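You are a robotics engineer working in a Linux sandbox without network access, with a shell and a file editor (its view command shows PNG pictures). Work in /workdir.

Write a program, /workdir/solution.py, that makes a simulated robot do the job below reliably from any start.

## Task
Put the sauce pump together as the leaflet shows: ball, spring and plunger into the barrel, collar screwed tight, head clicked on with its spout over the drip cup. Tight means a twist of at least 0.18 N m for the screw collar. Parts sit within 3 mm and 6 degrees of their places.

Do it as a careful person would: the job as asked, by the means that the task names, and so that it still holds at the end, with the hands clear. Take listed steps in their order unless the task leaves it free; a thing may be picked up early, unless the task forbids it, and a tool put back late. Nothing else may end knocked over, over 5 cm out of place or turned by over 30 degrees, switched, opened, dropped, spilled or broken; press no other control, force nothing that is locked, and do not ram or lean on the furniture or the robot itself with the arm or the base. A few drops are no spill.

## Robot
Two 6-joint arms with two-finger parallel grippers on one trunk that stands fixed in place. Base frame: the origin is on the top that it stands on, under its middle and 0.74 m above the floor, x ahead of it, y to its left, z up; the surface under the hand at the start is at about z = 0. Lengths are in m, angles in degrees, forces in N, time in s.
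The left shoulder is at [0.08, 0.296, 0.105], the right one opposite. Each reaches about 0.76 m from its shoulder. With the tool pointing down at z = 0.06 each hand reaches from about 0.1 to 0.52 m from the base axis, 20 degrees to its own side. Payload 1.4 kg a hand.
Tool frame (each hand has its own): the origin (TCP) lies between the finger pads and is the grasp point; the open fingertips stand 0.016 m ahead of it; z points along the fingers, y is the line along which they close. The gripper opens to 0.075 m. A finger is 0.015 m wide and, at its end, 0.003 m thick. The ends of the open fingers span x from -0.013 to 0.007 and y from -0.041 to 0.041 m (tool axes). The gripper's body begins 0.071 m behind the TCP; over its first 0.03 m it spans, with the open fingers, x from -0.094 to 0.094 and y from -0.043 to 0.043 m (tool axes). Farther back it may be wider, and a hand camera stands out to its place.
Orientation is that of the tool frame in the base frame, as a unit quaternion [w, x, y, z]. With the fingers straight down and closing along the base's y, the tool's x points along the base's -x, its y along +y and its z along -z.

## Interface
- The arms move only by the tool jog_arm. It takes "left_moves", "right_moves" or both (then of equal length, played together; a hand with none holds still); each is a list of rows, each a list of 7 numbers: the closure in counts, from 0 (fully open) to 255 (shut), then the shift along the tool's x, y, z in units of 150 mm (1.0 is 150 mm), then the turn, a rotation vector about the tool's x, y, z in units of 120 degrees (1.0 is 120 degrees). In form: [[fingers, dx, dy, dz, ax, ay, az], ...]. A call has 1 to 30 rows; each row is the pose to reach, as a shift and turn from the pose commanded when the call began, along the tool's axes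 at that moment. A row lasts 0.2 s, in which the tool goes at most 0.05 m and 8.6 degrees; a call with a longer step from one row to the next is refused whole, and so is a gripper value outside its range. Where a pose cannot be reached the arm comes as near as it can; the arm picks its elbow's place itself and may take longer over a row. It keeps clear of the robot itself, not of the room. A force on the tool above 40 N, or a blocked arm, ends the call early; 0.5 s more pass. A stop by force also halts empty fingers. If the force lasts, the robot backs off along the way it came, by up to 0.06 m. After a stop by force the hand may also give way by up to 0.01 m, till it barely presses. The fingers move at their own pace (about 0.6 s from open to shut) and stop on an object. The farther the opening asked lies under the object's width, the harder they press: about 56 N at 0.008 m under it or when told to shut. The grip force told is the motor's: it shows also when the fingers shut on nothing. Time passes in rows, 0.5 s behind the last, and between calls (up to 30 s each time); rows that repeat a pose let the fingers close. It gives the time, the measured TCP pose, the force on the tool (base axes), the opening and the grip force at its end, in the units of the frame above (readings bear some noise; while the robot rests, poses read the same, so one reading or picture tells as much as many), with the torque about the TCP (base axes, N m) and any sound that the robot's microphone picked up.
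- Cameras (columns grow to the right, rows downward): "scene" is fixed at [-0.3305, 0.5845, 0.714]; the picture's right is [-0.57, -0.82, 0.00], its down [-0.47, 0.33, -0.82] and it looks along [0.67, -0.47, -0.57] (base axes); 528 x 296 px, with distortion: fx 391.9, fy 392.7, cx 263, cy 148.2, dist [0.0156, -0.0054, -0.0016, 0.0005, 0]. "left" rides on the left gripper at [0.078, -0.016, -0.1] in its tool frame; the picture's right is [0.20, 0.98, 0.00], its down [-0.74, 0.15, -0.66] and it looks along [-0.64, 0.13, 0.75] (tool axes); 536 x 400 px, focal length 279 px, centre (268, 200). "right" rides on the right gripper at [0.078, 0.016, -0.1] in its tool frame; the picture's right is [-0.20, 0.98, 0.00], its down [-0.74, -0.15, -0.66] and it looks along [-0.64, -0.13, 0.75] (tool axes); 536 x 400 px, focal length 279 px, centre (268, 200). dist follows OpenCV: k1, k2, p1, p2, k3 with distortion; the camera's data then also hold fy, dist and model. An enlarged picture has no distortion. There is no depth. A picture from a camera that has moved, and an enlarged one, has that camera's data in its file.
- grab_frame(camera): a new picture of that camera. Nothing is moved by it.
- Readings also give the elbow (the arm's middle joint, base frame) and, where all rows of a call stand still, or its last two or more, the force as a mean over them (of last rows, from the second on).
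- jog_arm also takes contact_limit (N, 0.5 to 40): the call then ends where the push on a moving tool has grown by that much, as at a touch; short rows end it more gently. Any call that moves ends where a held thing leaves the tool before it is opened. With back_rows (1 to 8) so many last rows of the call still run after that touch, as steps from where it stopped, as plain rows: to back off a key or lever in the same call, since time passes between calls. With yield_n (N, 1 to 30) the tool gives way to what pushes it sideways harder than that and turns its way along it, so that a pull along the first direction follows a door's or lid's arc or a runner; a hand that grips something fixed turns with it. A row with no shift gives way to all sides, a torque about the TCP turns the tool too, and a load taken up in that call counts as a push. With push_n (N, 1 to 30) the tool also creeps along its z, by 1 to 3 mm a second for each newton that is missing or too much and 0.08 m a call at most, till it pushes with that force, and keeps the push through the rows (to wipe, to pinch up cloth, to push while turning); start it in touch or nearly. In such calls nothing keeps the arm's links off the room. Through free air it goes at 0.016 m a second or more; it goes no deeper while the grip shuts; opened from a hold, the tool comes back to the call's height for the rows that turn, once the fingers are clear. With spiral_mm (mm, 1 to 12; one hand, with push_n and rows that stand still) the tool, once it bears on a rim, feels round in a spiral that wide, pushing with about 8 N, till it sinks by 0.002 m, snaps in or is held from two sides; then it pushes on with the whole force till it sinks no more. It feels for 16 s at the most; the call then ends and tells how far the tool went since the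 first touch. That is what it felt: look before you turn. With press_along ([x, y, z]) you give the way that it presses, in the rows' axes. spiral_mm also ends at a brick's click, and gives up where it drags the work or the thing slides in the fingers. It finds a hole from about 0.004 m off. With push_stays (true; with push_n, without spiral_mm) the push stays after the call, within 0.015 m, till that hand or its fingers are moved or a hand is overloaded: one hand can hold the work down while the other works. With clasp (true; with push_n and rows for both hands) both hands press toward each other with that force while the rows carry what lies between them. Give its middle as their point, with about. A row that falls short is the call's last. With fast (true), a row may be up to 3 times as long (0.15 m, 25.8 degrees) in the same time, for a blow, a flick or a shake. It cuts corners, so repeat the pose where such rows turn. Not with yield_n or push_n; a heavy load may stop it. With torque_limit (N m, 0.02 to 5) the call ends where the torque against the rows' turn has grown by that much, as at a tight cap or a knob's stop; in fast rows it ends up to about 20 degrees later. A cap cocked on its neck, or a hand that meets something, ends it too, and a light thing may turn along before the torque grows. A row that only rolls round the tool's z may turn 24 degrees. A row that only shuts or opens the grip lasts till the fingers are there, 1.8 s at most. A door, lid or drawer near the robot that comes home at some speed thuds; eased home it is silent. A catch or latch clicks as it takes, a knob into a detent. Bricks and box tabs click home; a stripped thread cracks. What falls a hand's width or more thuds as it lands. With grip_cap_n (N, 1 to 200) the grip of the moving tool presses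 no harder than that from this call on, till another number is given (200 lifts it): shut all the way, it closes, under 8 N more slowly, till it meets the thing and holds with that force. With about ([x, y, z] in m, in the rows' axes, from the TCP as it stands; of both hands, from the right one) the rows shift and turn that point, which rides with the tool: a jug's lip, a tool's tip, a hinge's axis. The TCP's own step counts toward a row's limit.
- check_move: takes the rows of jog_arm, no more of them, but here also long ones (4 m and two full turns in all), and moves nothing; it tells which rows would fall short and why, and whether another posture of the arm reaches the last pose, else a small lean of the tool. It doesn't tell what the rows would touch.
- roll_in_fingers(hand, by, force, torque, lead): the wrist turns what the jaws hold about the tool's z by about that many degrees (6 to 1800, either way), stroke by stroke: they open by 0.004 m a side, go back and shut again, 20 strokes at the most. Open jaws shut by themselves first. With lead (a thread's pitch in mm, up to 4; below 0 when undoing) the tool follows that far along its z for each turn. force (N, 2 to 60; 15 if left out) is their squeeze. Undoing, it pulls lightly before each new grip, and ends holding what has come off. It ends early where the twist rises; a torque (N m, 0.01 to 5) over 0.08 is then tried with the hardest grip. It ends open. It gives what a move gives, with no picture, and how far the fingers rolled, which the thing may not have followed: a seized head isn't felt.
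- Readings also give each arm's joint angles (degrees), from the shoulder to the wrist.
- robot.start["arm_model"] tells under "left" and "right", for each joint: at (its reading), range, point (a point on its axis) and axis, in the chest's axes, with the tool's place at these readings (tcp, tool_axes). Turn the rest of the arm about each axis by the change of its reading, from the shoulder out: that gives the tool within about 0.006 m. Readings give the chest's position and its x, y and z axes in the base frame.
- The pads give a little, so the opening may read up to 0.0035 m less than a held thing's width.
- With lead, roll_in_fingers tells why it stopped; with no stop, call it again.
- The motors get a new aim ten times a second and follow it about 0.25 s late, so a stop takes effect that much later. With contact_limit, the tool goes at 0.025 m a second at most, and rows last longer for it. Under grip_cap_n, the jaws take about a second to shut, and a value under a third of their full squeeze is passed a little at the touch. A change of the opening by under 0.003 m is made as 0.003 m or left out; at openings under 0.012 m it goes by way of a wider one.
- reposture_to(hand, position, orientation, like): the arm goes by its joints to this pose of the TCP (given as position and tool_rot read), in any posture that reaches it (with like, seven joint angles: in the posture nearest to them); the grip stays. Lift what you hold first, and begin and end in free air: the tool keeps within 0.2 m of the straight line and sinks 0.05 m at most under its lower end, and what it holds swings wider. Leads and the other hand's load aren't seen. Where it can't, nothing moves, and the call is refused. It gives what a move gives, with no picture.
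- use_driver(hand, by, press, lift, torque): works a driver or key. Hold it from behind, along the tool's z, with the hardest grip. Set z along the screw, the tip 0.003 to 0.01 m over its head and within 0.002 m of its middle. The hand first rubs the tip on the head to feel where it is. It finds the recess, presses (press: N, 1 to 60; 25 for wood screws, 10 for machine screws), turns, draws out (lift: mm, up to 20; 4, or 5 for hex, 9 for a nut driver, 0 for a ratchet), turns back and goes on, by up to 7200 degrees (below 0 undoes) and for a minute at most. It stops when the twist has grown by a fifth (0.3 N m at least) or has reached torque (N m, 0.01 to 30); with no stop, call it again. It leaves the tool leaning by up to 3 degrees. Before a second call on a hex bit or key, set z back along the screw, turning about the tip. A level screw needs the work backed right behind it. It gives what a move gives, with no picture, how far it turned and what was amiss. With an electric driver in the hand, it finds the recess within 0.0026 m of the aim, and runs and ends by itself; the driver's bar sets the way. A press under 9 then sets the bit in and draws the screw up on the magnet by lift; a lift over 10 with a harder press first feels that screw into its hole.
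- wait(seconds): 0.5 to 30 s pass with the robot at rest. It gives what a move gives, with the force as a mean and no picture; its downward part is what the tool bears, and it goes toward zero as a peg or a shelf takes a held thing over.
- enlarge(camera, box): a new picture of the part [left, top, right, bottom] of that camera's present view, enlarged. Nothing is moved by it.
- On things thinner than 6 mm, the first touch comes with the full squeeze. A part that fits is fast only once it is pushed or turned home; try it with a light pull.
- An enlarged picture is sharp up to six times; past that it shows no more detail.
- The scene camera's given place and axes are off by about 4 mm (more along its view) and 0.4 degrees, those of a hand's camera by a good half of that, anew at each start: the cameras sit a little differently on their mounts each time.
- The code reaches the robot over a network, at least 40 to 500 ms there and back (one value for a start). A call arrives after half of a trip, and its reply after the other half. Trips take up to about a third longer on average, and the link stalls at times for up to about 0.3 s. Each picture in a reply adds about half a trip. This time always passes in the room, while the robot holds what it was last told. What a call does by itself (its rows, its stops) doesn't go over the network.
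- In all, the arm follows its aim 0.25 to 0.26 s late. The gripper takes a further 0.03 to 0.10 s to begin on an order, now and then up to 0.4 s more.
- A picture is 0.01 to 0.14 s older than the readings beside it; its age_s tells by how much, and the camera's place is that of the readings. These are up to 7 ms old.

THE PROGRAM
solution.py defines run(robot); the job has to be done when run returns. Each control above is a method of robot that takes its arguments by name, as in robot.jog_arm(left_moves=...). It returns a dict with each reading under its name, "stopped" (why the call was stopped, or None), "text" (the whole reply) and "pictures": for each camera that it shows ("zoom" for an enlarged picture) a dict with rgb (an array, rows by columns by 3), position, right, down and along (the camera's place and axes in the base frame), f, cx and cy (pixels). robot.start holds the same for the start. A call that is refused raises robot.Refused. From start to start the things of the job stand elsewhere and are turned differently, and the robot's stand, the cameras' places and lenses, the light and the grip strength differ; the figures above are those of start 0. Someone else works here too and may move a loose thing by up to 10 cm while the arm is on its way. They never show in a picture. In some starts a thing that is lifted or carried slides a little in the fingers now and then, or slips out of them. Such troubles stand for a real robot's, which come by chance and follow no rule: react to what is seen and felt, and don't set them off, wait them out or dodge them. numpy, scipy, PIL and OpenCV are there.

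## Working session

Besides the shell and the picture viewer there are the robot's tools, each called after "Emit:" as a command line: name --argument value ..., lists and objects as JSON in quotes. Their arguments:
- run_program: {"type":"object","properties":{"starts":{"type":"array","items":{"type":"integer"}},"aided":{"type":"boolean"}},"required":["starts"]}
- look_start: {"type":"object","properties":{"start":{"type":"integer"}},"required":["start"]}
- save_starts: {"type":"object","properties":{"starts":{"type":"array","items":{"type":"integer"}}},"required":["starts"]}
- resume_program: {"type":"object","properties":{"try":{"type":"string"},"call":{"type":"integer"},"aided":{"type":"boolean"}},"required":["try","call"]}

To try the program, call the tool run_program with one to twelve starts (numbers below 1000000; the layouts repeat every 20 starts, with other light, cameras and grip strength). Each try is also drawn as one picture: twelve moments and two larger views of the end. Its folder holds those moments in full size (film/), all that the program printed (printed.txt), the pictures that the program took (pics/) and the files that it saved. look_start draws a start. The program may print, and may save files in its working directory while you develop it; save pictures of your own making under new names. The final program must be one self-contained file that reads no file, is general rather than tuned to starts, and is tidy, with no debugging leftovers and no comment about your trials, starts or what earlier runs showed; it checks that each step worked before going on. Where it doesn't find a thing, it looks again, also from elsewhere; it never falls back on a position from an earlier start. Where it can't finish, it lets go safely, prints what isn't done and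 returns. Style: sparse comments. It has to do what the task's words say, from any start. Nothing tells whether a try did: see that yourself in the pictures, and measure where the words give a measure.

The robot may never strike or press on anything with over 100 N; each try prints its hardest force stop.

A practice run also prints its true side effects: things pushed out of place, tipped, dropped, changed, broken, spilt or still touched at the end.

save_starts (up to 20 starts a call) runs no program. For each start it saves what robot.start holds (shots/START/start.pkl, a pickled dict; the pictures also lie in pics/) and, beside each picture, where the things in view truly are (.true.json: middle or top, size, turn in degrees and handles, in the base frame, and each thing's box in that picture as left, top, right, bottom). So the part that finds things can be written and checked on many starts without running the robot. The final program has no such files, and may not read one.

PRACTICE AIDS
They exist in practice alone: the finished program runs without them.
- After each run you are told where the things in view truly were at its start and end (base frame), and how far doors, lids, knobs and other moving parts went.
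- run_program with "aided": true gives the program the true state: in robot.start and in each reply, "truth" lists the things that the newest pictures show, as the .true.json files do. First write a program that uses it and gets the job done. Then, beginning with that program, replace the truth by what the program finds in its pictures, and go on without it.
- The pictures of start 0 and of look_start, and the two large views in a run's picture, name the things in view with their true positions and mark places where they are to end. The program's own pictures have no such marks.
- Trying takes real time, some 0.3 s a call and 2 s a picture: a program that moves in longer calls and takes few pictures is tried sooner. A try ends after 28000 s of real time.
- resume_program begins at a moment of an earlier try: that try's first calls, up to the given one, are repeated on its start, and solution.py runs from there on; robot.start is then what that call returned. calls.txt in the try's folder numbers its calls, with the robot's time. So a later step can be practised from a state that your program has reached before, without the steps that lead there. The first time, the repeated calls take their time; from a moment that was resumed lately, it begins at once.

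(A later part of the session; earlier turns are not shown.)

```bash
cd /workdir; ls; wc -l src/*.py x_dev.py x2.py; cat x2.py; cat x_dev.py; ls runs | tail -5
```

```text
base.py
build.py
dev.py
e3.py
ed.py
fm.py
kin.py
lg.py
mont.py
old
pics
replay.py
runs
sheet.py
shots
solution.py
src
start0
u1.py
u10.py
u11.py
u12.py
u13.py
u14.py
u15.py
u16.py
u17.py
u18.py
u19.py
u2.py
u3.py
u4.py
u5.py
u6.py
u7.py
u8.py
u9.py
v
vis0.py
x1.py
x2.py
x_dev.py
  179 src/a_geom.py
  273 src/b_shapes.py
  246 src/c_vision.py
  106 src/d_model.py
  233 src/e_scene.py
   78 src/f_arm.py
  162 src/g_plan.py
  101 src/h_bench.py
  184 src/i_job.py
   76 x_dev.py
   12 x2.py
 1650 total
UPTO='collar'
def run(robot):
    job=make_job(robot)
    try:
        if not job.scene.poses: job.find_everything(); checkpoint(job,'survey')
        for name in PARTS:
            if name in job.built: continue
            move=job.plan(name); say('plan',name,move.arm.hand,'cost %.1f tilt %.0f'%(move.cost,np.degrees(np.arccos(-move.take[2,2]))))
            job.take(name,move); job.put(name,move); job.shoot(job.other(move.arm),job.joint_region(name)); say('truth',LOG.truth.get(name)); checkpoint(job,name)
            if name==UPTO: break
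    except Exception: print(traceback.format_exc()[-200:]); say(traceback.format_exc())
    finally: LOG.save()
# ---- development harness
import pickle, time, base64, traceback, zlib
NAMES={'sauce pump jar':'jar','square pump lid':'lid','pump barrel':'barrel','valve ball':'ball','pump spring':'spring','pump plunger':'plunger','portion ring':'ring','drip cup':'cup','screw collar':'collar','spout head':'head','left pump board':'left board','right pump board':'right board','sauce pump leaflet':'leaflet'}
np.set_printoptions(precision=1,suppress=True,linewidth=220)
class Log:
    def __init__(s,robot,n0=0): s.r=robot; s.start=robot.start; s.Refused=robot.Refused; s.truth={}; s.n=n0; s.items=[('start',{},s.strip(robot.start))]; s.f=open('log.txt','w'); s.time=0
    def strip(s,r):
        r=dict(r); r['pictures']={c:{k:v for k,v in p.items() if k!='rgb'} for c,p in r.get('pictures',{}).items()}
        for x in r.get('truth',[]):
            if x['name'] in NAMES: s.truth[NAMES[x['name']]]=x
        s.time=r.get('time',0); return r
    def __getattr__(s,n):
        def f(**k):
            s.n+=1
            try: r=getattr(s.r,n)(**k)
            except s.Refused as e: s.items.append((n,k,{'refused':str(e),'pictures':{}})); raise
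            s.items.append((n,k,s.strip(r))); return r
        return f
    def say(s,*a): print(f'[{s.n}]',*a,file=s.f,flush=True)
    def save(s): pickle.dump(s.items,open('log.pkl','wb'))
LOG=None
def say(*a): LOG.say(*a)
def dev_draw(image,poses,names):
    im=image.rgb[...,::-1].copy()
    for n in names:
        e=image.visible_edges(shape_of(n),poses[n],[(shape_of(k),T) for k,T in poses.items()])
        for u in image.project(outline(e,poses[n],image.shot.camera[:3,3])[0]): cv2.circle(im,(int(u[0]*8),int(u[1]*8)),6,(0,255,0),-1,cv2.LINE_AA,3)
    return im[::-1,::-1].copy()
def vs_truth(scene,n):
    t=LOG.truth.get(n)
    if not t or n not in scene.poses: return ''
    T=scene.poses[n]; return f" err{(apply(T,shape_of(n).middle)-t['centre'])*1000} tilt {np.degrees(lean(T)):.1f}/{t['tilt']}"
_adjust=Scene.adjust
def adjust_(self,shots,free,*a,**k):
    before=dict(self.poses); r=_adjust(self,shots,free,*a,**k)
    if len(shots)<=4 or k.get('learn'):
        say('adjust',[s.arm.hand[0] for s in shots],' | '.join(f"{n} s{self.support[n][0]:.2f}/{self.support[n][1]:.0f} d{between(before[n],self.poses[n])[:3]*1000}{vs_truth(self,n)}" for n in free)) if free and a[0][-1]<1 or len(shots)>4 else 0
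    if len(shots)<=4 and a[0][-1]<1:
        ims=[cv2.resize(dev_draw(i,self.poses,[*free,*k.get('fixed',())]),(536,400)) for s in shots for i in s.images]
        cv2.imwrite(f'fit{LOG.n:04d}.jpg',np.hstack(ims))
    return r
Scene.adjust=adjust_
_send=Arm.send
def send_(self,aims,**k):
    try: return _send(self,aims,**k)
    finally:
        say(self.hand[0],len(aims),'at',self.tool()[:3,3]*1000,'F',self.force,'M',self.torque*10,'w %.1f g %.0f'%(self.width*1000,self.reply[self.hand+'_grip_force']),k or '',self.reply['stopped'] or '',{k:v for k,v in self.reply.items() if 'sound' in k or 'heard' in k} or '')
        LOG.items[-1][1]['aim']=aims[-1]
Arm.send=send_
_step=Arm.step
def step_(self,T,*a,**k):
    m=_step(self,T,*a,**k); say('  miss',m*1000,np.degrees(between(self.tool(),T)[3:])); return m
Arm.step=step_
_image=Image.__init__
def image_(self,*a): _image(self,*a); self.n=LOG.n
Image.__init__=image_
_refit=Scene.refit
def refit_(self,shots,name,doubt,*a,**k):
    A=lambda a:{k:v for k,v in a.__dict__.items() if k not in('robot','reply')}
    pickle.dump(dict(name=name,doubt=doubt.__dict__,poses=self.poses,truth=LOG.truth,arms=[A(a) for a in JOBS[0].arms],shots=[dict(hand=s.arm.hand,q=s.q,width=s.width,reading=s.reading,residue=s.residue,images=[(i.n,i.f,i.centre) for i in s.images]) for s in shots]),open(f'refit{LOG.n:04d}_{name}.pkl','wb'))
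    return _refit(self,shots,name,doubt,*a,**k)
Scene.refit=refit_
JOBS=[]
def checkpoint(job,tag):
    st=dict(n=LOG.n,tag=tag,truth=LOG.truth,job={k:v for k,v in job.__dict__.items() if k not in('robot','scene','arms','shots')},scene=job.scene.__dict__,arms=[{k:v for k,v in a.__dict__.items() if k not in('robot','reply')} for a in job.arms])
    pickle.dump(st,open(f'state_{LOG.n:04d}_{tag}.pkl','wb')); LOG.save(); say('=====',tag,'t=%.0f cpu=%.0f'%(LOG.time,time.process_time()))
STATE=None
def make_job(robot):
    global LOG
    if STATE is None:
        LOG=Log(robot); JOBS.append(Job(LOG)); return JOBS[0]
    st=pickle.loads(zlib.decompress(base64.b64decode(STATE))); LOG=Log(robot,st['n']); LOG.truth={**st['truth'],**LOG.truth}
    job=Job.__new__(Job); job.__dict__.update(st['job']); job.robot=LOG; job.scene=Scene(); job.scene.__dict__.update(st['scene']); job.arms=[]
    for d in st['arms']:
        a=Arm.__new__(Arm); a.__dict__.update(d); a.robot=LOG; job.arms.append(a)
    JOBS.append(job); return job
011_start13
011_start2
012_start11
012_start12
012_start9
```

```bash
cd /workdir; cat src/a_geom.py src/b_shapes.py
```

```text
"""Puts the sauce pump together, guided by the two hand cameras.

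Edge models of the parts are fitted to the pictures; the same fit calibrates the arms.
Lengths are in metres and angles in radians, except that shapes are drawn up in millimetres.
"""
import itertools
from functools import lru_cache

import cv2
import numpy as np
from numpy.linalg import inv, norm
from scipy.spatial import ConvexHull
from scipy.spatial.transform import Rotation

MM = 0.001
DEG = np.pi / 180
UP = np.array([0.0, 0.0, 1.0])


class Setback(Exception):
    """A step that did not work out."""


# ---------------------------------------------------------------- geometry

def unit(v):
    return v / (norm(v, axis=-1, keepdims=True) + 1e-12)


def rot(vector):
    return Rotation.from_rotvec(np.array(vector, float)).as_matrix()


def rx(a):
    c, s = np.cos(a), np.sin(a)
    return np.array([[1, 0, 0], [0, c, -s], [0, s, c]])


def ry(a):
    c, s = np.cos(a), np.sin(a)
    return np.array([[c, 0, s], [0, 1, 0], [-s, 0, c]])


def rz(a):
    c, s = np.cos(a), np.sin(a)
    return np.array([[c, -s, 0], [s, c, 0], [0, 0, 1]])


def pose(R=np.eye(3), p=(0, 0, 0)):
    T = np.zeros(np.shape(R)[:-2] + (4, 4))
    T[..., :3, :3], T[..., :3, 3], T[..., 3, 3] = R, p, 1
    return T


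def shift(*p):
    return pose(p=p)


def apply(T, points):
    return np.asarray(points) @ T[:3, :3].T + T[:3, 3]


def twisted(T, step):
    """T shifted by step[:3] and turned about its own origin by step[3:], both in base axes."""
    return pose(rot(step[..., 3:]) @ T[..., :3, :3], T[..., :3, 3] + step[..., :3])


def between(A, B):
    """The step for which twisted(A, step) is B."""
    return np.r_[B[:3, 3] - A[:3, 3], Rotation.from_matrix(B[:3, :3] @ A[:3, :3].T).as_rotvec()]


def about(point, R):
    return pose(R, point - R @ point)


def spread(level, height, tilt, yaw):
    """Standard deviations of a step, from millimetres and degrees."""
    return np.array([level * MM, level * MM, height * MM, tilt * DEG, tilt * DEG, yaw * DEG])


def swing(a, b):
    """The smallest rotation that takes direction a to direction b."""
    axis = np.cross(a, b)
    return rot(unit(axis) * np.arctan2(norm(axis), np.dot(a, b)))


def lean(T):
    return np.arccos(np.clip(T[2, 2], -1, 1))


def heading(v):
    return np.arctan2(v[1], v[0])


def wrap(angle, period=2 * np.pi):
    return (angle + period / 2) % period - period / 2


def raised(T, height):
    return shift(0, 0, height) @ T


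def turned_like(T, other, period=0):
    """T turned about its own axis, by whole periods if any, so as to be most like the other pose."""
    M = T[:3, :3].T @ other[:3, :3]
    angle = np.arctan2(M[1, 0] - M[0, 1], M[0, 0] + M[1, 1])
    return T @ pose(rz(angle - wrap(angle, period) if period else angle))


def line(A, B, length=0.02, angle=6 * DEG):
    step = between(A, B)
    n = int(max(1, np.ceil(norm(step[:3]) / length), np.ceil(norm(step[3:]) / angle)))
    return [twisted(A, step * i / n) for i in range(1, n + 1)]


# ---------------------------------------------------------------- kinematics

SIDE = {"left": 1, "right": -1}
SHOULDER = {hand: np.array([0.06, 0.3 * side, 0.105]) for hand, side in SIDE.items()}
LOWEST = np.array([-148, -88, -88, -88, -88, -118]) * DEG
HIGHEST = np.array([173, 118, 85, 88, 88, 118]) * DEG
LINKS = [(rz, 2, (0, 0, 0)), (ry, 1, (0.02, 0, 0)), (ry, 1, (0, 0, 0.264)),
         (ry, 1, (0.245, 0, 0.06)), (rz, 2, (0.074, 0, 0)), (rx, 0, (0, 0, 0))]
MASSES = [(0, (0, 0, 0)), (1.4, (0, 0, 0.13)), (1.0, (0.12, 0, 0.05)),
          (0.45, (0.06, 0, 0)), (0.4, (0.03, 0, 0)), (0.7, (0.08, 0, 0))]
TOOL = pose(ry(90 * DEG), (0.1663, 0, -0.044))


def frames(hand, q):
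    """The frames of the six links and of the tool."""
    T, found = pose(p=SHOULDER[hand]), []
    for (turn, _, offset), angle in zip(LINKS, q):
        T = T @ pose(turn(angle), offset)
        found.append(T)
    return found + [T @ TOOL]


def forward(hand, q):
    return frames(hand, q)[-1]


def joints_for(hand, T):
    """The joint angles that reach the tool pose T, or None."""
    R = T[:3, :3] @ TOOL[:3, :3].T
    wrist = T[:3, 3] - R @ TOOL[:3, 3] - SHOULDER[hand]
    M = rz(-heading(wrist)) @ R
    pitch = np.arctan2(-M[2, 0], M[0, 0])
    out = np.hypot(*wrist[:2]) - 0.02 - 0.074 * np.cos(pitch)
    up = wrist[2] + 0.074 * np.sin(pitch)
    a, b, d = 0.264, np.hypot(0.245, 0.06), np.hypot(out, up)
    if not a - b < d < a + b:
        return None
    shoulder = np.arctan2(out, up) - np.arccos((a * a + d * d - b * b) / (2 * a * d))
    elbow = np.pi - np.arccos((a * a + b * b - d * d) / (2 * a * b)) - np.arctan2(0.245, 0.06)
    return np.array([heading(wrist), shoulder, elbow, pitch - shoulder - elbow,
                     np.arcsin(np.clip(M[1, 0], -1, 1)), np.arctan2(-M[1, 2], M[1, 1])])


def joint_room(q):
    return -1 if q is None else min((q - LOWEST).min(), (HIGHEST - q).min())


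def jacobian(links, point):
    """The step of a point on the hand for a turn of each joint."""
    axes = np.array([T[:3, axis] for T, (_, axis, _) in zip(links, LINKS)])
    return np.r_[np.cross(axes, point - np.array(links)[:6, :3, 3]).T, axes.T]


def gravity_torques(links):
    return sum(9.81 * mass * jacobian(links, apply(links[i], centre))[2] * (np.arange(6) <= i)
               for i, (mass, centre) in enumerate(MASSES))


def pointing(azimuth, tilt):
    """Fingers down, then swung by tilt toward the azimuth; they close level."""
    return rz(azimuth) @ ry(np.pi - tilt)


# ---------------------------------------------------------------- shapes

class Solid:
    """A convex body."""

    def __init__(self, corners, opaque):
        hull = ConvexHull(corners)
        self.corners, self.faces, self.opaque = corners[hull.vertices], corners[hull.simplices], opaque
        self.planes = np.unique(hull.equations.round(6), axis=0)
        self.middle = (corners.min(0) + corners.max(0)) / 2
        self.radius = norm(corners - self.middle, axis=1).max()

    def distance(self, points):
        return (points @ self.planes[:, :3].T + self.planes[:, 3]).max(1)

    def hides(self, eye, rays, margin):
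        slope = rays @ self.planes[:, :3].T + 1e-12
        t = (margin - self.planes[:, :3] @ eye - self.planes[:, 3]) / slope
        return np.where(slope < 0, t, 0).max(1, initial=0) < np.where(slope > 0, t, 1).min(1, initial=1)

    def surface(self, spacing):
        points = [self.corners]
        for face in self.faces:
            n = int(norm(face - np.roll(face, 1, 0), axis=1).max() / spacing * 2) + 1
            points.append(np.array([(i, j, n - i - j) for i in range(n + 1) for j in range(n + 1 - i)]) @ face / n)
        points = np.vstack(points)
        _, first = np.unique((points / spacing).round(), axis=0, return_index=True)
        return points[first]


def circle(radius, z, count=24, at=(0, 0)):
    a = np.arange(count) * 2 * np.pi / count
    return np.c_[at[0] + radius * np.cos(a), at[1] + radius * np.sin(a), np.full(count, z)]


class Shape:
    """Edges to look for, coloured spots and convex solids.

    An edge sample holds a point, a direction, a radius (for the outline of something round)
    and whether it can be expected to show from any side.
    """
    SPACING = 1.0

    def __init__(self, colour=None):
        self.edges, self.solids, self.colour = np.zeros((0, 8)), [], colour
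        self.spots = np.zeros((0, 3))

    def curve(self, points, radius=0, plain=True):
        points = np.array(points, float)
        run = np.r_[0, np.cumsum(norm(np.diff(points, axis=0), axis=1))]
        at = np.linspace(0, run[-1], int(run[-1] / self.SPACING) + 2)
        points = np.stack([np.interp(at, run, c) for c in points.T], 1) * MM
        for r in {radius, -radius}:
            tail = np.tile([r * MM, plain], (len(at) - 1, 1))
            samples = np.c_[(points[1:] + points[:-1]) / 2, unit(np.diff(points, axis=0)), tail]
            self.edges = np.vstack([self.edges, samples])
        return self

    def loop(self, points, plain=True):
        return self.curve([*points, points[0]], 0, plain)

    def ring(self, radius, z, at=(0, 0), plain=True):
        return self.loop(circle(radius, z, 96, at), plain)

    def rectangle(self, x, y, z, plain=True):
        return self.loop([(x[0], y[0], z), (x[1], y[0], z), (x[1], y[1], z), (x[0], y[1], z)], plain)

    def solid(self, corners, opaque=True):
        self.solids.append(Solid(np.array(corners, float) * MM, opaque))
        return self

    def block(self, x, y, z, opaque=True):
        return self.solid(list(itertools.product(x, y, z)), opaque)

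    def bar(self, a, b, radius, opaque=True, sides=24):
        rim = circle(radius, 0, sides) @ swing(UP, unit(np.subtract(b, a) + 1e-6)).T
        return self.solid(np.vstack([rim + a, rim + b]), opaque)

    def box(self, x, y, z):
        for corner in itertools.product(x, y):
            self.curve([(*corner, z[0]), (*corner, z[1])], plain=False)
        return self.rectangle(x, y, z[1]).rectangle(x, y, z[0], plain=False).block(x, y, z)

    def rod(self, a, b, radius, opaque=True):
        return self.curve([a, b], radius).bar(a, b, radius, opaque)

    def drum(self, radius, z, at=(0, 0), bevel=0, opaque=True):
        self.curve([(*at, z[0]), (*at, z[1] - bevel)], radius).ring(radius, z[0], at, plain=False)
        for drop in (0, bevel) if bevel > 2 else (bevel / 3,):
            self.ring(radius - bevel + drop, z[1] - drop, at)
        levels = [(radius, z[0]), (radius, z[1] - bevel), (radius - bevel, z[1])]
        return self.solid(np.vstack([circle(r, h, at=at) for r, h in levels]), opaque)

    def paint(self, points):
        self.spots = np.vstack([self.spots, np.array(points) * MM])
        return self

    def finish(self, spacing=4):
        self.edges = self.edges[np.argsort(np.arange(len(self.edges)) * 0.618034 % 1)]
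        self.plain = self.edges[self.edges[:, 7] > 0].astype(np.float32)
        self.corners = np.vstack([s.corners for s in self.solids])
        self.skin = np.vstack([s.surface(spacing * MM) for s in self.solids])
        self.middle = (self.corners.min(0) + self.corners.max(0)) / 2
        self.radius = norm(self.corners - self.middle, axis=1).max()
        return self


BOARD_HALF, BOARD_TOP = np.array([85, 115]) * MM, 9 * MM
SEAT = np.array([0, -101, 8]) * MM
RACK_HOLES = {"barrel": np.array([42, 60.5, 11]) * MM, "plunger": np.array([-42, 60.5, 21]) * MM}
BALL_REST = np.array([0, 80, 20]) * MM


def board_shape():
    grid = list(itertools.product((-75, -25, 25, 75), (-105, -35, 35, 105), (9,)))
    return Shape("wood").box((-85, 85), (-115, 115), (0, 9)).paint(grid)


def jar_shape():
    half = (-55.5, 55.5)
    jar = Shape("dark").box((-62, 62), (-137.4, 61.4), (0, 11.7)).ring(23, 11.7, (0, -101))
    jar.rectangle(half, half, 108).rectangle(half, half, 100, plain=False).block(half, half, (11.7, 108), False)
    return jar.paint(list(itertools.product((-50, 0, 50), (-128, -70, -30, 40), (11.7,))))


def lid_shape():
    lid = Shape("dark").box((-56.8, 56.8), (-56.8, 56.8), (8, 11.9)).block((-50, 50), (-50, 50), (0, 8))
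    lid.rectangle((-50, 50), (-50, 50), 0, plain=False).drum(20.9, (12, 34), bevel=1.4).ring(17, 34)
    return lid.paint(list(itertools.product((-48, -20, 20, 48), (-48, -20, 20, 48), (12,))))


def spring_shape():
    height = np.linspace(2.5, 57.5, 400)
    angle = 2 * np.pi * (height - 30) / 6.05
    spring = Shape("busy").curve(np.c_[10 * np.cos(angle), 10 * np.sin(angle), height], 0.85)
    for z in (0.9, 59.1):
        spring.curve(circle(10, z, 48)[np.arange(49) % 48], 0.85)
    spring.bar((0, 0, 0), (0, 0, 60), 11, opaque=False)
    return spring.paint([(0, 0, z) for z in range(4, 60, 4)])


def ball_shape():
    ball = Shape()
    for a in np.arange(12) * 15 * DEG:
        for axis in np.eye(3):
            d = rot(axis * a) @ np.roll(axis, 1) * 0.1
            ball.curve([(0, 0, 7) - d, (0, 0, 7) + d], 7)
    return ball.solid(np.vstack([circle(6.9 * np.sin(a), 7 + 6.9 * np.cos(a), 12) for a in np.arange(7) * 30 * DEG]))


def head_shape():
    head = Shape("orange").drum(15.8, (0, 17.6)).drum(18.9, (17.6, 28), bevel=1.5)
    head.rod((0, -19, 19.5), (0, -93, 19.5), 4).rod((0, -102, 12), (0, -102, 4), 4)
    return head.bar((0, -93, 19.5), (0, -102, 12), 4).paint(np.vstack([circle(13, 28, 10), circle(4, 28, 3)]))


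def leaflet_shape():
    face = [(-210, 0, 0), (210, 0, 0), (210, 134, 265), (-210, 134, 265)]
    spots = [(x, z * 134 / 265, z) for x in (-203, 203) for z in range(10, 260, 30)] + [(x, 3, 6) for x in range(-180, 200, 30)]
    return Shape("paper").loop(face).solid(face + [(-210, 193, 0), (210, 193, 0)]).paint(spots)


@lru_cache(None)
def shape_of(name):
    return {
        "left board": lambda: board_shape().box((-75, 75), (35.5, 85.5), (9, 39))
        .ring(16, 39, (42, 60.5)).ring(12.4, 39, (-42, 60.5)),
        "right board": lambda: board_shape().box((-11.8, 11.8), (68.2, 91.8), (9, 21.3))
        .drum(7, (9, 31), (-48, 80), bevel=2),
        "leaflet": leaflet_shape,
        "jar": jar_shape,
        "lid": lid_shape,
        "barrel": lambda: Shape().rod((0, 0, 3), (0, 0, 105), 15, opaque=False).bar((0, 0, 0), (0, 0, 3), 13, opaque=False)
        .ring(13, 0, plain=False).drum(19.3, (105, 119), bevel=1).ring(13.5, 119),
        "ball": ball_shape,
        "spring": spring_shape,
        "plunger": lambda: Shape("blue").drum(9.5, (0, 21)).drum(11.3, (2, 7.7)).drum(11.3, (21.2, 29.2))
        .drum(6, (29, 99)).drum(4.5, (99, 113), bevel=2).paint(circle(9, 29, 8)),
        "collar": lambda: Shape("teal").drum(25.8, (0, 36), bevel=2.8).ring(6.7, 36).paint(circle(17, 36, 12)),
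        "ring": lambda: Shape("red").drum(12.9, (0, 12)).ring(6.5, 12).paint(circle(10, 12, 12)),
        "head": head_shape,
        "cup": lambda: Shape().drum(21.3, (0, 9.5)).drum(26, (13.7, 30.2)).ring(24.7, 30.2, plain=False),
    }[name]().finish(10 if name in ("left board", "right board", "leaflet", "jar") else 4)


# The camera's side of a finger and its slanted far side; y counts outward from the pad.
FINGER_EDGE = np.array([(7.7, 22.7, -53.2), (7.9, 6.3, -14.4), (7.8, 1.4, 12.9)])
FINGER_BACK = np.array([(2.5, -0.4, 13.8), (-3.3, -0.7, 12.5), (-15.8, -0.7, -1.5),
                        (-30, 0, -17.7), (-47.5, 1, -37.7)])


@lru_cache(None)
def finger_shape(side):
    tip = [(7, 0, 16), (7, 3, 16), (-4, 0, 16), (-4, 3, 16), (-14, 0, 3), (-14, 3, 3),
           (8, 0, -14), (8, 6.5, -14), (-27, 0, -14), (-27, 5, -14)]
    root = tip[6:] + [(8, 0, -60), (8, 23, -60), (8, 23, -53), (-68, 0, -60), (-68, 14, -60), (-30, 23, -60)]
    flip = np.array([1, side, 1])
    finger = Shape().solid(tip * flip).solid(root * flip).curve(FINGER_EDGE * flip).curve(FINGER_BACK * flip)
    if side < 0:
        finger.block((-30, 8), (-26, 37), (-69, -60)).block((-94, -30), (-26, 0), (-69, -60))
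    else:
        finger.block((-30, 8), (0, 26), (-69, -60)).block((-94, -30), (-37, 26), (-69, -60))
    return finger.finish(5)


@lru_cache(None)
def palm_shape(side):
    palm = Shape().block((-94, 8), (-45, 45), (-100, -69)).bar((-44, 0, -100), (-44, 0, -166), 33, sides=12)
    camera = np.array(list(itertools.product((-18, 18), (-18, 18), (-26, 2)))) @ ry(-41 * DEG).T
    palm.solid(camera + (78.4, -16.2 * side, -100.5), opaque=False)
    return palm.bar((-14, 0, -128), (80, -16 * side, -122), 14, opaque=False, sides=8).finish(10)


@lru_cache(None)
def link_shape(index):
    bars = {0: [((0, 0, -105), (0, 0, 35), 56)],
            1: [((0, 0, 0), (0, 0, 264), 32), ((0, -42, 264), (0, 42, 264), 36)],
            2: [((0, 0, 0), (45, 0, 60), 32), ((45, 0, 60), (245, 0, 60), 28), ((245, -42, 60), (245, 42, 60), 34)],
            3: [((0, 0, 0), (74, 0, 0), 34), ((74, 0, -35), (74, 0, 75), 34)],
            "mast": [((-10, 0, 0), (-10, 0, 60), 48), ((-10, 0, 60), (-60, 0, 600), 25)]}[index]
    link = Shape()
    for a, b, radius in bars:
        link.bar(a, b, radius, sides=10)
    return link.finish(20)


def hand_bodies(hand, tool, width):
    fingers = [(finger_shape(side), tool @ shift(0, side * width / 2, 0)) for side in (1, -1)]
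    return fingers + [(palm_shape(SIDE[hand]), tool)]


def link_bodies(links):
    return [(link_shape(i), T) for i, T in enumerate(links[:4])]


def skin_of(bodies):
    return np.vstack([apply(T, shape.skin) for shape, T in bodies])


def hidden(eye, points, bodies, margin):
    """Which of the points lie behind one of the (shape, pose) bodies."""
    result = np.zeros(len(points), bool)
    for shape, T in bodies:
        back = inv(T)
        origin = apply(back, eye)
        rays = (points - eye) @ T[:3, :3]
        lengths = norm(rays, axis=1) + 1e-9
        for solid in shape.solids:
            if solid.opaque:
                offset = solid.middle - origin
                along = np.clip(rays @ offset / lengths, 0, lengths)
                near = offset @ offset - 2 * along * (rays @ offset) / lengths + along ** 2 < (solid.radius + 0.003) ** 2
                near &= ~result
                result[near] = solid.hides(origin, rays[near], margin)
    return result


def gap(points, bodies, far=0.03):
    """The least distance from the points to the bodies, up to far."""
    least = far
    low, high = points.min(0), points.max(0)
    for shape, T in bodies:
        middle = apply(T, shape.middle)
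        if norm(np.maximum(0, np.maximum(low - middle, middle - high))) < shape.radius + least:
            local = (points - T[:3, 3]) @ T[:3, :3]
            squares = (local * local).sum(1)
            for solid in shape.solids:
                near = squares - 2 * local @ solid.middle < (solid.radius + far) ** 2 - solid.middle @ solid.middle
                if near.any():
                    least = min(least, solid.distance(local[near]).min())
    return least
```

```bash
cd /workdir; cat src/c_vision.py src/d_model.py
```

```text
# ---------------------------------------------------------------- pictures

def ramp(x, low, high):
    return np.clip((x - low) / (high - low), 0, 1)


class Image:
    """One picture of a shot, as log brightness relative to the table's grey."""
    DIRECTIONS = 8

    def __init__(self, shot, picture):
        self.shot, self.f = shot, float(picture["f"])
        self.centre = np.array([picture["cx"], picture["cy"]]) - 0.5
        self.rgb = np.asarray(picture["rgb"])
        self.size = np.array(self.rgb.shape[1::-1])
        self.log = cv2.GaussianBlur(np.log(self.rgb.astype(np.float32) + 25), (0, 0), 0.7)
        self.cache = {}

    def project(self, points):
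        local = (points - self.shot.camera[:3, 3]) @ self.shot.camera[:3, :3]
        return self.centre + self.f * local[..., :2] / np.maximum(local[..., 2:], 1e-3)

    def contains(self, points, border=4):
        pixels = self.project(points)
        return ((pixels > border) & (pixels < self.size - 1 - border)).all(-1)

    def rays(self, cell):
        u, v = np.meshgrid(*(np.arange(cell / 2, n, cell) - c for n, c in zip(self.size, self.centre + 0.5)))
        return np.dstack([u / self.f, v / self.f, np.ones_like(u)]) @ self.shot.camera[:3, :3].T

    def open_view(self):
        """1 where the robot does not block the view."""
        if "open" not in self.cache:
            rays, eye = self.rays(4), self.shot.camera[:3, 3]
            blocked = hidden(eye, eye + 0.6 * rays.reshape(-1, 3), self.shot.robot_bodies(), 2 * MM)
            blocked = cv2.dilate(blocked.reshape(rays.shape[:2]).astype(np.uint8), np.ones((2, 2)))
            self.cache["open"] = 1 - cv2.resize(blocked, tuple(self.size), interpolation=cv2.INTER_NEAREST)
        return self.cache["open"]

    def edge_strength(self):
        gx, gy = (cv2.Sobel(self.log, cv2.CV_32F, *order, scale=0.25) for order in ((1, 0), (0, 1)))
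        gx, gy = (np.dstack([g.mean(2), 2 * (g - g.mean(2, keepdims=True))]) for g in (gx, gy))
        xx, yy, xy = (gx * gx).sum(2), (gy * gy).sum(2), (gx * gy).sum(2)
        power = np.hypot(xx - yy, 2 * xy)
        return power / (power + 0.07 ** 2), np.arctan2(2 * xy, xx - yy) / 2 + np.pi / 2

    def colour_share(self, colour):
        r, g, b = (self.log - self.shot.arm.grey).transpose(2, 0, 1)
        if colour == "busy":
            return ramp(cv2.GaussianBlur(self.edge_strength()[0], (0, 0), 2.5), 0.25, 0.7) * ramp(abs(r - g), 0.4, 0.25)
        return {"wood": ramp(r - b, 0.15, 0.35) * ramp(r - g, 0.5, 0.35),
                "paper": ramp(r - b, 0.03, 0.12) * ramp(g, -0.3, -0.1),
                "dark": ramp(g, -0.15, -0.55) * ramp(abs(r - g), 0.35, 0.2) * ramp(r - b, 0.4, 0.2),
                "blue": ramp(b - r, 0.35, 0.7) * ramp(b - g, 0.1, 0.3),
                "teal": ramp(g - r, 0.15, 0.4) * ramp(b - g, 0.35, 0.2),
                "red": ramp(r - g, 0.45, 0.75) * ramp(g - b, 0.35, 0.2),
                "orange": ramp(r - g, 0.25, 0.45) * ramp(g - b, 0.15, 0.35)}[colour]

    def layer(self, kind, level):
        """Evidence for edges by direction, or for a colour, in cells of 2**level pixels."""
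        if (kind, level) not in self.cache:
            cell, free = 2 ** level, self.open_view()

            def shrink(a, pool):
                a = cv2.dilate(a, np.ones((cell, cell)), anchor=(0, 0)) if pool else cv2.blur(a, (cell, cell), anchor=(0, 0))
                return a[::cell, ::cell]

            seen = shrink(free.astype(np.float32), False)
            if kind == "seen":
                layers = [seen]
            elif kind == "edges":
                strength, angle = self.edge_strength()
                layers = []
                for k in range(self.DIRECTIONS):
                    off = abs(wrap(angle - k * np.pi / self.DIRECTIONS, np.pi))
                    pooled = shrink((strength * free * ramp(off, 26 * DEG, 12 * DEG)).astype(np.float32), True)
                    pooled = cv2.GaussianBlur(pooled, (0, 0), 0.7) - 0.7 * cv2.GaussianBlur(pooled, (0, 0), 4)
                    layers.append(pooled * seen)
            else:
                layers = [shrink((self.colour_share(kind) * free).astype(np.float32), False) - 0.6 * seen]
            self.cache[kind, level] = np.pad(np.array(layers, np.float16), ((0, 0), (1, 1), (1, 1)))
        return self.cache[kind, level]

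    def sample(self, kind, level, local, channel=0):
        layer, cell = self.layer(kind, level), 2 ** level
        scale = np.float32(self.f / cell) / np.maximum(local[:, 2], 0.01)
        u, v = (np.clip(local[:, i] * scale + np.float32((self.centre[i] + 0.5) / cell + 1), 0, layer.shape[2 - i] - 1)
                for i in (0, 1))
        return layer[channel, v.astype(np.int32), u.astype(np.int32)].sum(1, dtype=np.float32)

    def evidence(self, shape, poses, blur, count):
        """For each pose: the sums of edge and of colour evidence, and of how much of each is in view."""
        T = (inv(self.shot.camera) @ poses).astype(np.float32)
        middle = T[:, :3, :3] @ shape.middle + T[:, :3, 3]
        slack = shape.radius + middle[:, 2:] * self.size / 2 / self.f
        off = middle[:, :2] - middle[:, 2:] * (self.size / 2 - self.centre) / self.f
        near = (abs(off) < slack).all(1) & (middle[:, 2] > 0.03) & (norm(middle, axis=1) < 0.48)
        sums = np.zeros((4, len(poses)), np.float32)
        if near.any():
            R, origin = T[near, :3, :3], T[near, :3, 3:]
            level = int(np.clip(np.log2(blur * self.f / np.median(middle[near, 2])).round(), 0, 5))
            edges = shape.plain[:count]
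            P, D = R @ edges[:, :3].T + origin, R @ edges[:, 3:6].T
            side = np.cross(D, P, axis=1)
            P += side * (edges[:, 6] / (norm(side, axis=1, keepdims=True) + np.float32(1e-9)))
            direction = np.rint(np.arctan2(side[:, 0], -side[:, 1]) * np.float32(self.DIRECTIONS / np.pi))
            sums[0, near] = self.sample("edges", level, P, direction.astype(np.int32) % self.DIRECTIONS) / len(edges)
            sums[1, near] = self.sample("seen", level, P) / len(edges)
            if len(shape.spots):
                P = R @ shape.spots.T.astype(np.float32) + origin
                sums[2, near] = self.sample(shape.colour, level, P) / len(shape.spots)
                sums[3, near] = self.sample("seen", level, P) / len(shape.spots)
        return sums

    def visible_edges(self, shape, T, bodies):
        """The edge samples of a shape that this picture should show."""
        eye = self.shot.camera[:3, 3]
        spacing = max(5 * norm(apply(T, shape.middle) - eye) / self.f, 1.2 * MM)
        edges = shape.edges[:max(40, int(len(shape.edges) * Shape.SPACING * MM / spacing))]
        edges = edges[self.contains(outline(edges, T, eye)[0])]
        points = outline(edges, T, eye)[0]
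        keep = ~hidden(eye, points, self.shot.robot_bodies(), 1.5 * MM)
        keep[keep] = ~hidden(eye, points[keep], bodies, -0.35 * MM)
        return edges[keep]

    def find_edges(self, edges, T, reach):
        """For each sample: its point, its normal, the way to the best edge nearby, its clarity, the pixel size."""
        points, along, normal = outline(edges, T, self.shot.camera[:3, 3])
        pixel = 1e-4 / norm(self.project(points + 1e-4 * normal) - self.project(points), axis=1)
        pixel = np.maximum(pixel, 0.1 * MM)
        width = np.maximum(reach / pixel, 1.2)
        half = int(min(2.2 * width.max(), 60)) + 2
        steps = np.arange(-half - 2, half + 3)
        profile = 0
        for side in (-1.2, 0, 1.2):
            offsets = steps[:, None] * normal[:, None] + side * along[:, None]
            at = self.project(points[:, None] + offsets * pixel[:, None, None]).astype(np.float32)
            profile = profile + cv2.remap(self.log, at, None, cv2.INTER_LINEAR, borderMode=cv2.BORDER_REPLICATE) / 3
        slope = profile[:, 2:] - profile[:, :-2]
        grey = slope.mean(2, keepdims=True)
        strength = np.sqrt(grey[..., 0] ** 2 + 4 * ((slope - grey) ** 2).sum(2))
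        inner, steps = strength[:, 1:-1], steps[2:-2]
        merit = ((inner >= strength[:, :-2]) & (inner >= strength[:, 2:])) * inner / (inner + 0.1)
        best = (merit * np.exp(-0.5 * (steps / width[:, None]) ** 2)).argmax(1)
        a, b, c = (strength[np.arange(len(best)), best + i] for i in range(3))
        way = steps[best] + np.clip(0.5 * (a - c) / np.minimum(a - 2 * b + c, -1e-6), -0.5, 0.5)
        return points, normal, way * pixel, b * b / (b * b + 0.05 ** 2), pixel


class Match:
    """A thing's edge samples against one picture."""

    def __init__(self, image, edges, T, reach):
        self.points, self.normal, self.way, clarity, pixel = image.find_edges(edges, T, reach)
        noise = np.hypot(0.7 * pixel, 0.3 * MM)
        self.weight, self.scale = clarity / (1.5 * noise) ** 2, np.maximum(reach / 2.5, noise)
        self.tally = np.array([(clarity * (abs(self.way) < 1.3 * noise)) @ edges[:, 7], edges[:, 7].sum()])

    def slopes(self, pivot):
        return np.c_[self.normal, np.cross(self.points - pivot, self.normal)]


def robust_step(prior, moved, terms):
    """The step that best meets the terms (unknowns, slopes, match), and what is then known of it."""
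    step = np.zeros(len(moved))
    for _ in range(4):
        H, g = prior.copy(), -prior @ moved
        for at, J, match in terms:
            weighted = J.T * (match.weight / (1 + ((match.way - J @ step[at]) / match.scale) ** 2) ** 2)
            H[np.ix_(at, at)] += weighted @ J
            g[at] += weighted @ match.way
        step = np.linalg.solve(H, g)
    return step, H


class Doubt:
    """How far a thing's pose may be off: a step along given axes about a point of it, and a spin."""

    def __init__(self, step, spin=0.01, axes=np.eye(3), pivot=None):
        self.deviation, self.axes, self.pivot = np.r_[step, spin * DEG], axes, pivot

    def frame(self, shape, T):
        return pose(self.axes, apply(T, shape.middle if self.pivot is None else self.pivot))

    def moved(self, shape, T, steps):
        frame = self.frame(shape, T)
        return frame @ twisted(np.eye(4), steps[..., :6]) @ inv(frame) @ T @ pose(rot(steps[..., 6:] * UP))

    def knowledge(self, shape, T):
        lever = np.cross(self.axes.T, T[:3, 3] - self.frame(shape, T)[:3, 3]).T
        root = np.block([[self.axes, lever, np.zeros((3, 1))], [np.zeros((3, 3)), self.axes, T[:3, 2:3]]]) * self.deviation
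        return inv(root @ root.T)


def outline(edges, T, eye):
    """Points, directions and normals of edge samples as seen from the eye."""
    points, along = apply(T, edges[:, :3]), edges[:, 3:6] @ T[:3, :3].T
    normal = np.cross(along, points - eye)
    distance = norm(normal, axis=1, keepdims=True) + 1e-9
    normal, radius = normal / distance, edges[:, 6:7]
    return points + normal * radius / np.sqrt(np.maximum(1 - (radius / distance) ** 2, 0.5)), along, normal


class Shot:
    """What one hand's camera saw from one place."""
    knowledge = np.diag(spread(0.4, 0.4, 0.12, 0.12) ** -2)

    def __init__(self, arm, other, picture):
        self.arm, self.q, self.width = arm, arm.q, arm.width
        self.other_bodies = other.bodies()
        axes = Rotation.from_matrix(np.c_[picture["right"], picture["down"], picture["along"]])
        self.reading = pose(axes.as_matrix(), picture["position"])
        self.residue = np.zeros(6)
        self.images = [Image(self, picture)]
        self.place()

    def place(self):
        self.camera = twisted(self.arm.true_camera(self.reading, self.q), self.residue)

    def tool(self):
        return self.camera @ inv(self.arm.mount)

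    def robot_bodies(self):
        return hand_bodies(self.arm.hand, self.tool(), self.width) + self.other_bodies


def likeness(images, shape, poses, blur, count=60):
    """How well each of the poses explains the images; poses may be a function of the image."""
    edges, edges_seen, colour, colour_seen = sum(
        image.evidence(shape, poses(image) if callable(poses) else poses, blur, count) for image in images)
    slack = 0.25 * min(len(images), 4)
    return edges / (edges_seen + slack) + 0.4 * colour / (colour_seen + slack)


def climb(merit, deviation, blurs, rng, count=300):
    """Cross-entropy search for the step with the greatest merit(steps, blur)."""
    mean, covariance = np.zeros(len(deviation)), np.diag(deviation ** 2)
    for blur in blurs:
        steps = rng.multivariate_normal(mean, covariance, count)
        steps[0] = mean
        merits = merit(steps, blur) - 0.002 * ((steps / deviation) ** 2).sum(1)
        elite = steps[np.argsort(-merits)[:count // 12]]
        mean, covariance = elite.mean(0), np.cov(elite.T) * 1.2 + 0.1 * covariance
    return mean


# ---------------------------------------------------------------- where the arms truly are

class ArmModel:
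    """Turns an arm's readings into true poses.

    The errors are a step of the camera, offsets and sag of the joints, and a step of the whole arm
    about the place where the tool starts.
    """
    DOUBT = np.r_[spread(1.2, 1.2, 0.3, 0.3), np.array([0.6, 0.8, 0.8, 3, 2.5, 2.5]) * DEG,
                  0.001, 0.002, 0.007, 0.012, spread(3, 3, 0.6, 0.3)]

    def __init__(self, hand, start):
        self.hand = hand
        self.errors, self.knowledge = np.zeros(len(self.DOUBT)), np.diag(self.DOUBT ** -2)
        self.expected = self.errors.copy()
        self.grey = np.full(3, np.log(180), np.float32)
        self.read(start)
        self.first_q, self.first_place = self.q, forward(hand, self.q)[:3, 3]
        picture = start["pictures"][hand]
        axes = Rotation.from_matrix(np.c_[picture["right"], picture["down"], picture["along"]])
        self.stated_mount = inv(self.reading) @ pose(axes.as_matrix(), picture["position"])
        self.mount = self.stated_mount.copy()
        self.refresh()

    def read(self, reply):
        w, x, y, z = reply[self.hand + "_tool_rot"]
        self.reading = pose(Rotation.from_quat([x, y, z, w]).as_matrix(), reply[self.hand + "_position"])
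        self.q = joints_for(self.hand, self.reading)
        self.width = reply[self.hand + "_gripper_width"]
        self.force = np.array(reply[self.hand + "_wrist_force"])
        self.torque = np.array(reply[self.hand + "_torque"])

    def footing(self, errors):
        first = forward(self.hand, self.first_q + errors[6:12])[:3, 3]
        return twisted(pose(p=self.first_place), errors[16:]) @ pose(p=-first)

    def true_camera(self, reading, q, errors=None):
        errors = self.errors if errors is None else errors
        links = frames(self.hand, q)
        bent = q + errors[6:12] - np.r_[0, errors[12:16], 0] * gravity_torques(links)
        tool = self.footing(errors) @ forward(self.hand, bent) @ inv(links[-1]) @ reading @ inv(self.stated_mount)
        return tool @ self.mount @ twisted(np.eye(4), errors[:6])

    def sensitivity(self, reading, q):
        base = self.true_camera(reading, q)
        nudges = self.errors + 1e-5 * np.eye(len(self.errors))
        return np.array([between(base, self.true_camera(reading, q, errors)) for errors in nudges]).T / 1e-5

    def tool(self):
        return self.true_camera(self.reading @ self.stated_mount, self.q) @ inv(self.mount)

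    def bodies(self):
        return hand_bodies(self.hand, self.tool(), self.width) + link_bodies(self.frames(self.q))

    def refresh(self):
        """Updates the quick model that planning uses."""
        sag = np.r_[0, self.errors[12:16], 0] * gravity_torques(frames(self.hand, self.q))
        self.offsets, self.foot = self.errors[6:12] - sag, self.footing(self.errors)
        self.unfoot = inv(self.foot)
        self.tip = inv(self.foot @ forward(self.hand, self.q + self.offsets)) @ self.tool()
        self.untip = inv(self.tip)

    def frames(self, q):
        links = self.foot @ np.array(frames(self.hand, q + self.offsets))
        links[-1] = links[-1] @ self.tip
        return links

    def joints(self, T):
        q = joints_for(self.hand, self.unfoot @ T @ self.untip)
        return None if q is None else q - self.offsets

    def fit_mount(self, shots):
        """Finds the camera's place on the hand from the outlines of the fingers."""
        for reach in np.array([4, 4, 3, 2, 1.5, 1, 0.7, 0.5]) * MM:
            rows = []
            for shot in shots:
                tool = shot.tool()
                for finger, T in hand_bodies(self.hand, tool, shot.width)[:2]:
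                    edges = finger.edges[:70]
                    edges = edges[shot.images[0].contains(apply(T, edges[:, :3]))]
                    _, normal, way, clarity, _ = shot.images[0].find_edges(edges, T, reach)
                    rows.append(np.c_[-normal @ tool[:3, :3], way, clarity])
            rows = np.vstack(rows)
            J, way, step = rows[:, :3], rows[:, 3], np.zeros(3)
            for _ in range(5):
                weight = rows[:, 4] / (1 + ((way - J @ step) / (reach / 3)) ** 2)
                step = np.linalg.solve((J.T * weight) @ J + np.eye(3), (J.T * weight) @ way)
            self.mount[:3, 3] += step

    def fit_grey(self, shots):
        """Takes the commonest colour on the bench as the table's grey."""
        colours = []
        for shot in shots:
            image, eye = shot.images[0], shot.camera[:3, 3]
            rays = image.rays(4)
            hits = eye - rays * eye[2] / np.minimum(rays[..., 2:], -1e-3)
            on_bench = (abs(hits[..., 0] - 0.3) < 0.25) & (abs(hits[..., 1]) < 0.55)
            colours.append(image.log[2::4, 2::4][on_bench & (image.open_view()[2::4, 2::4] > 0)])
        colours = np.vstack(colours)
        grey = np.median(colours[colours[:, 0] - colours[:, 2] < np.median(colours[:, 0] - colours[:, 2])], 0)
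        for _ in range(6):
            off = colours - grey
            grey = np.median(colours[(abs(off[:, 0] - off[:, 2]) < 0.07) & (abs(off[:, 1]) < 0.35)], 0)
        self.grey = grey.astype(np.float32)
```

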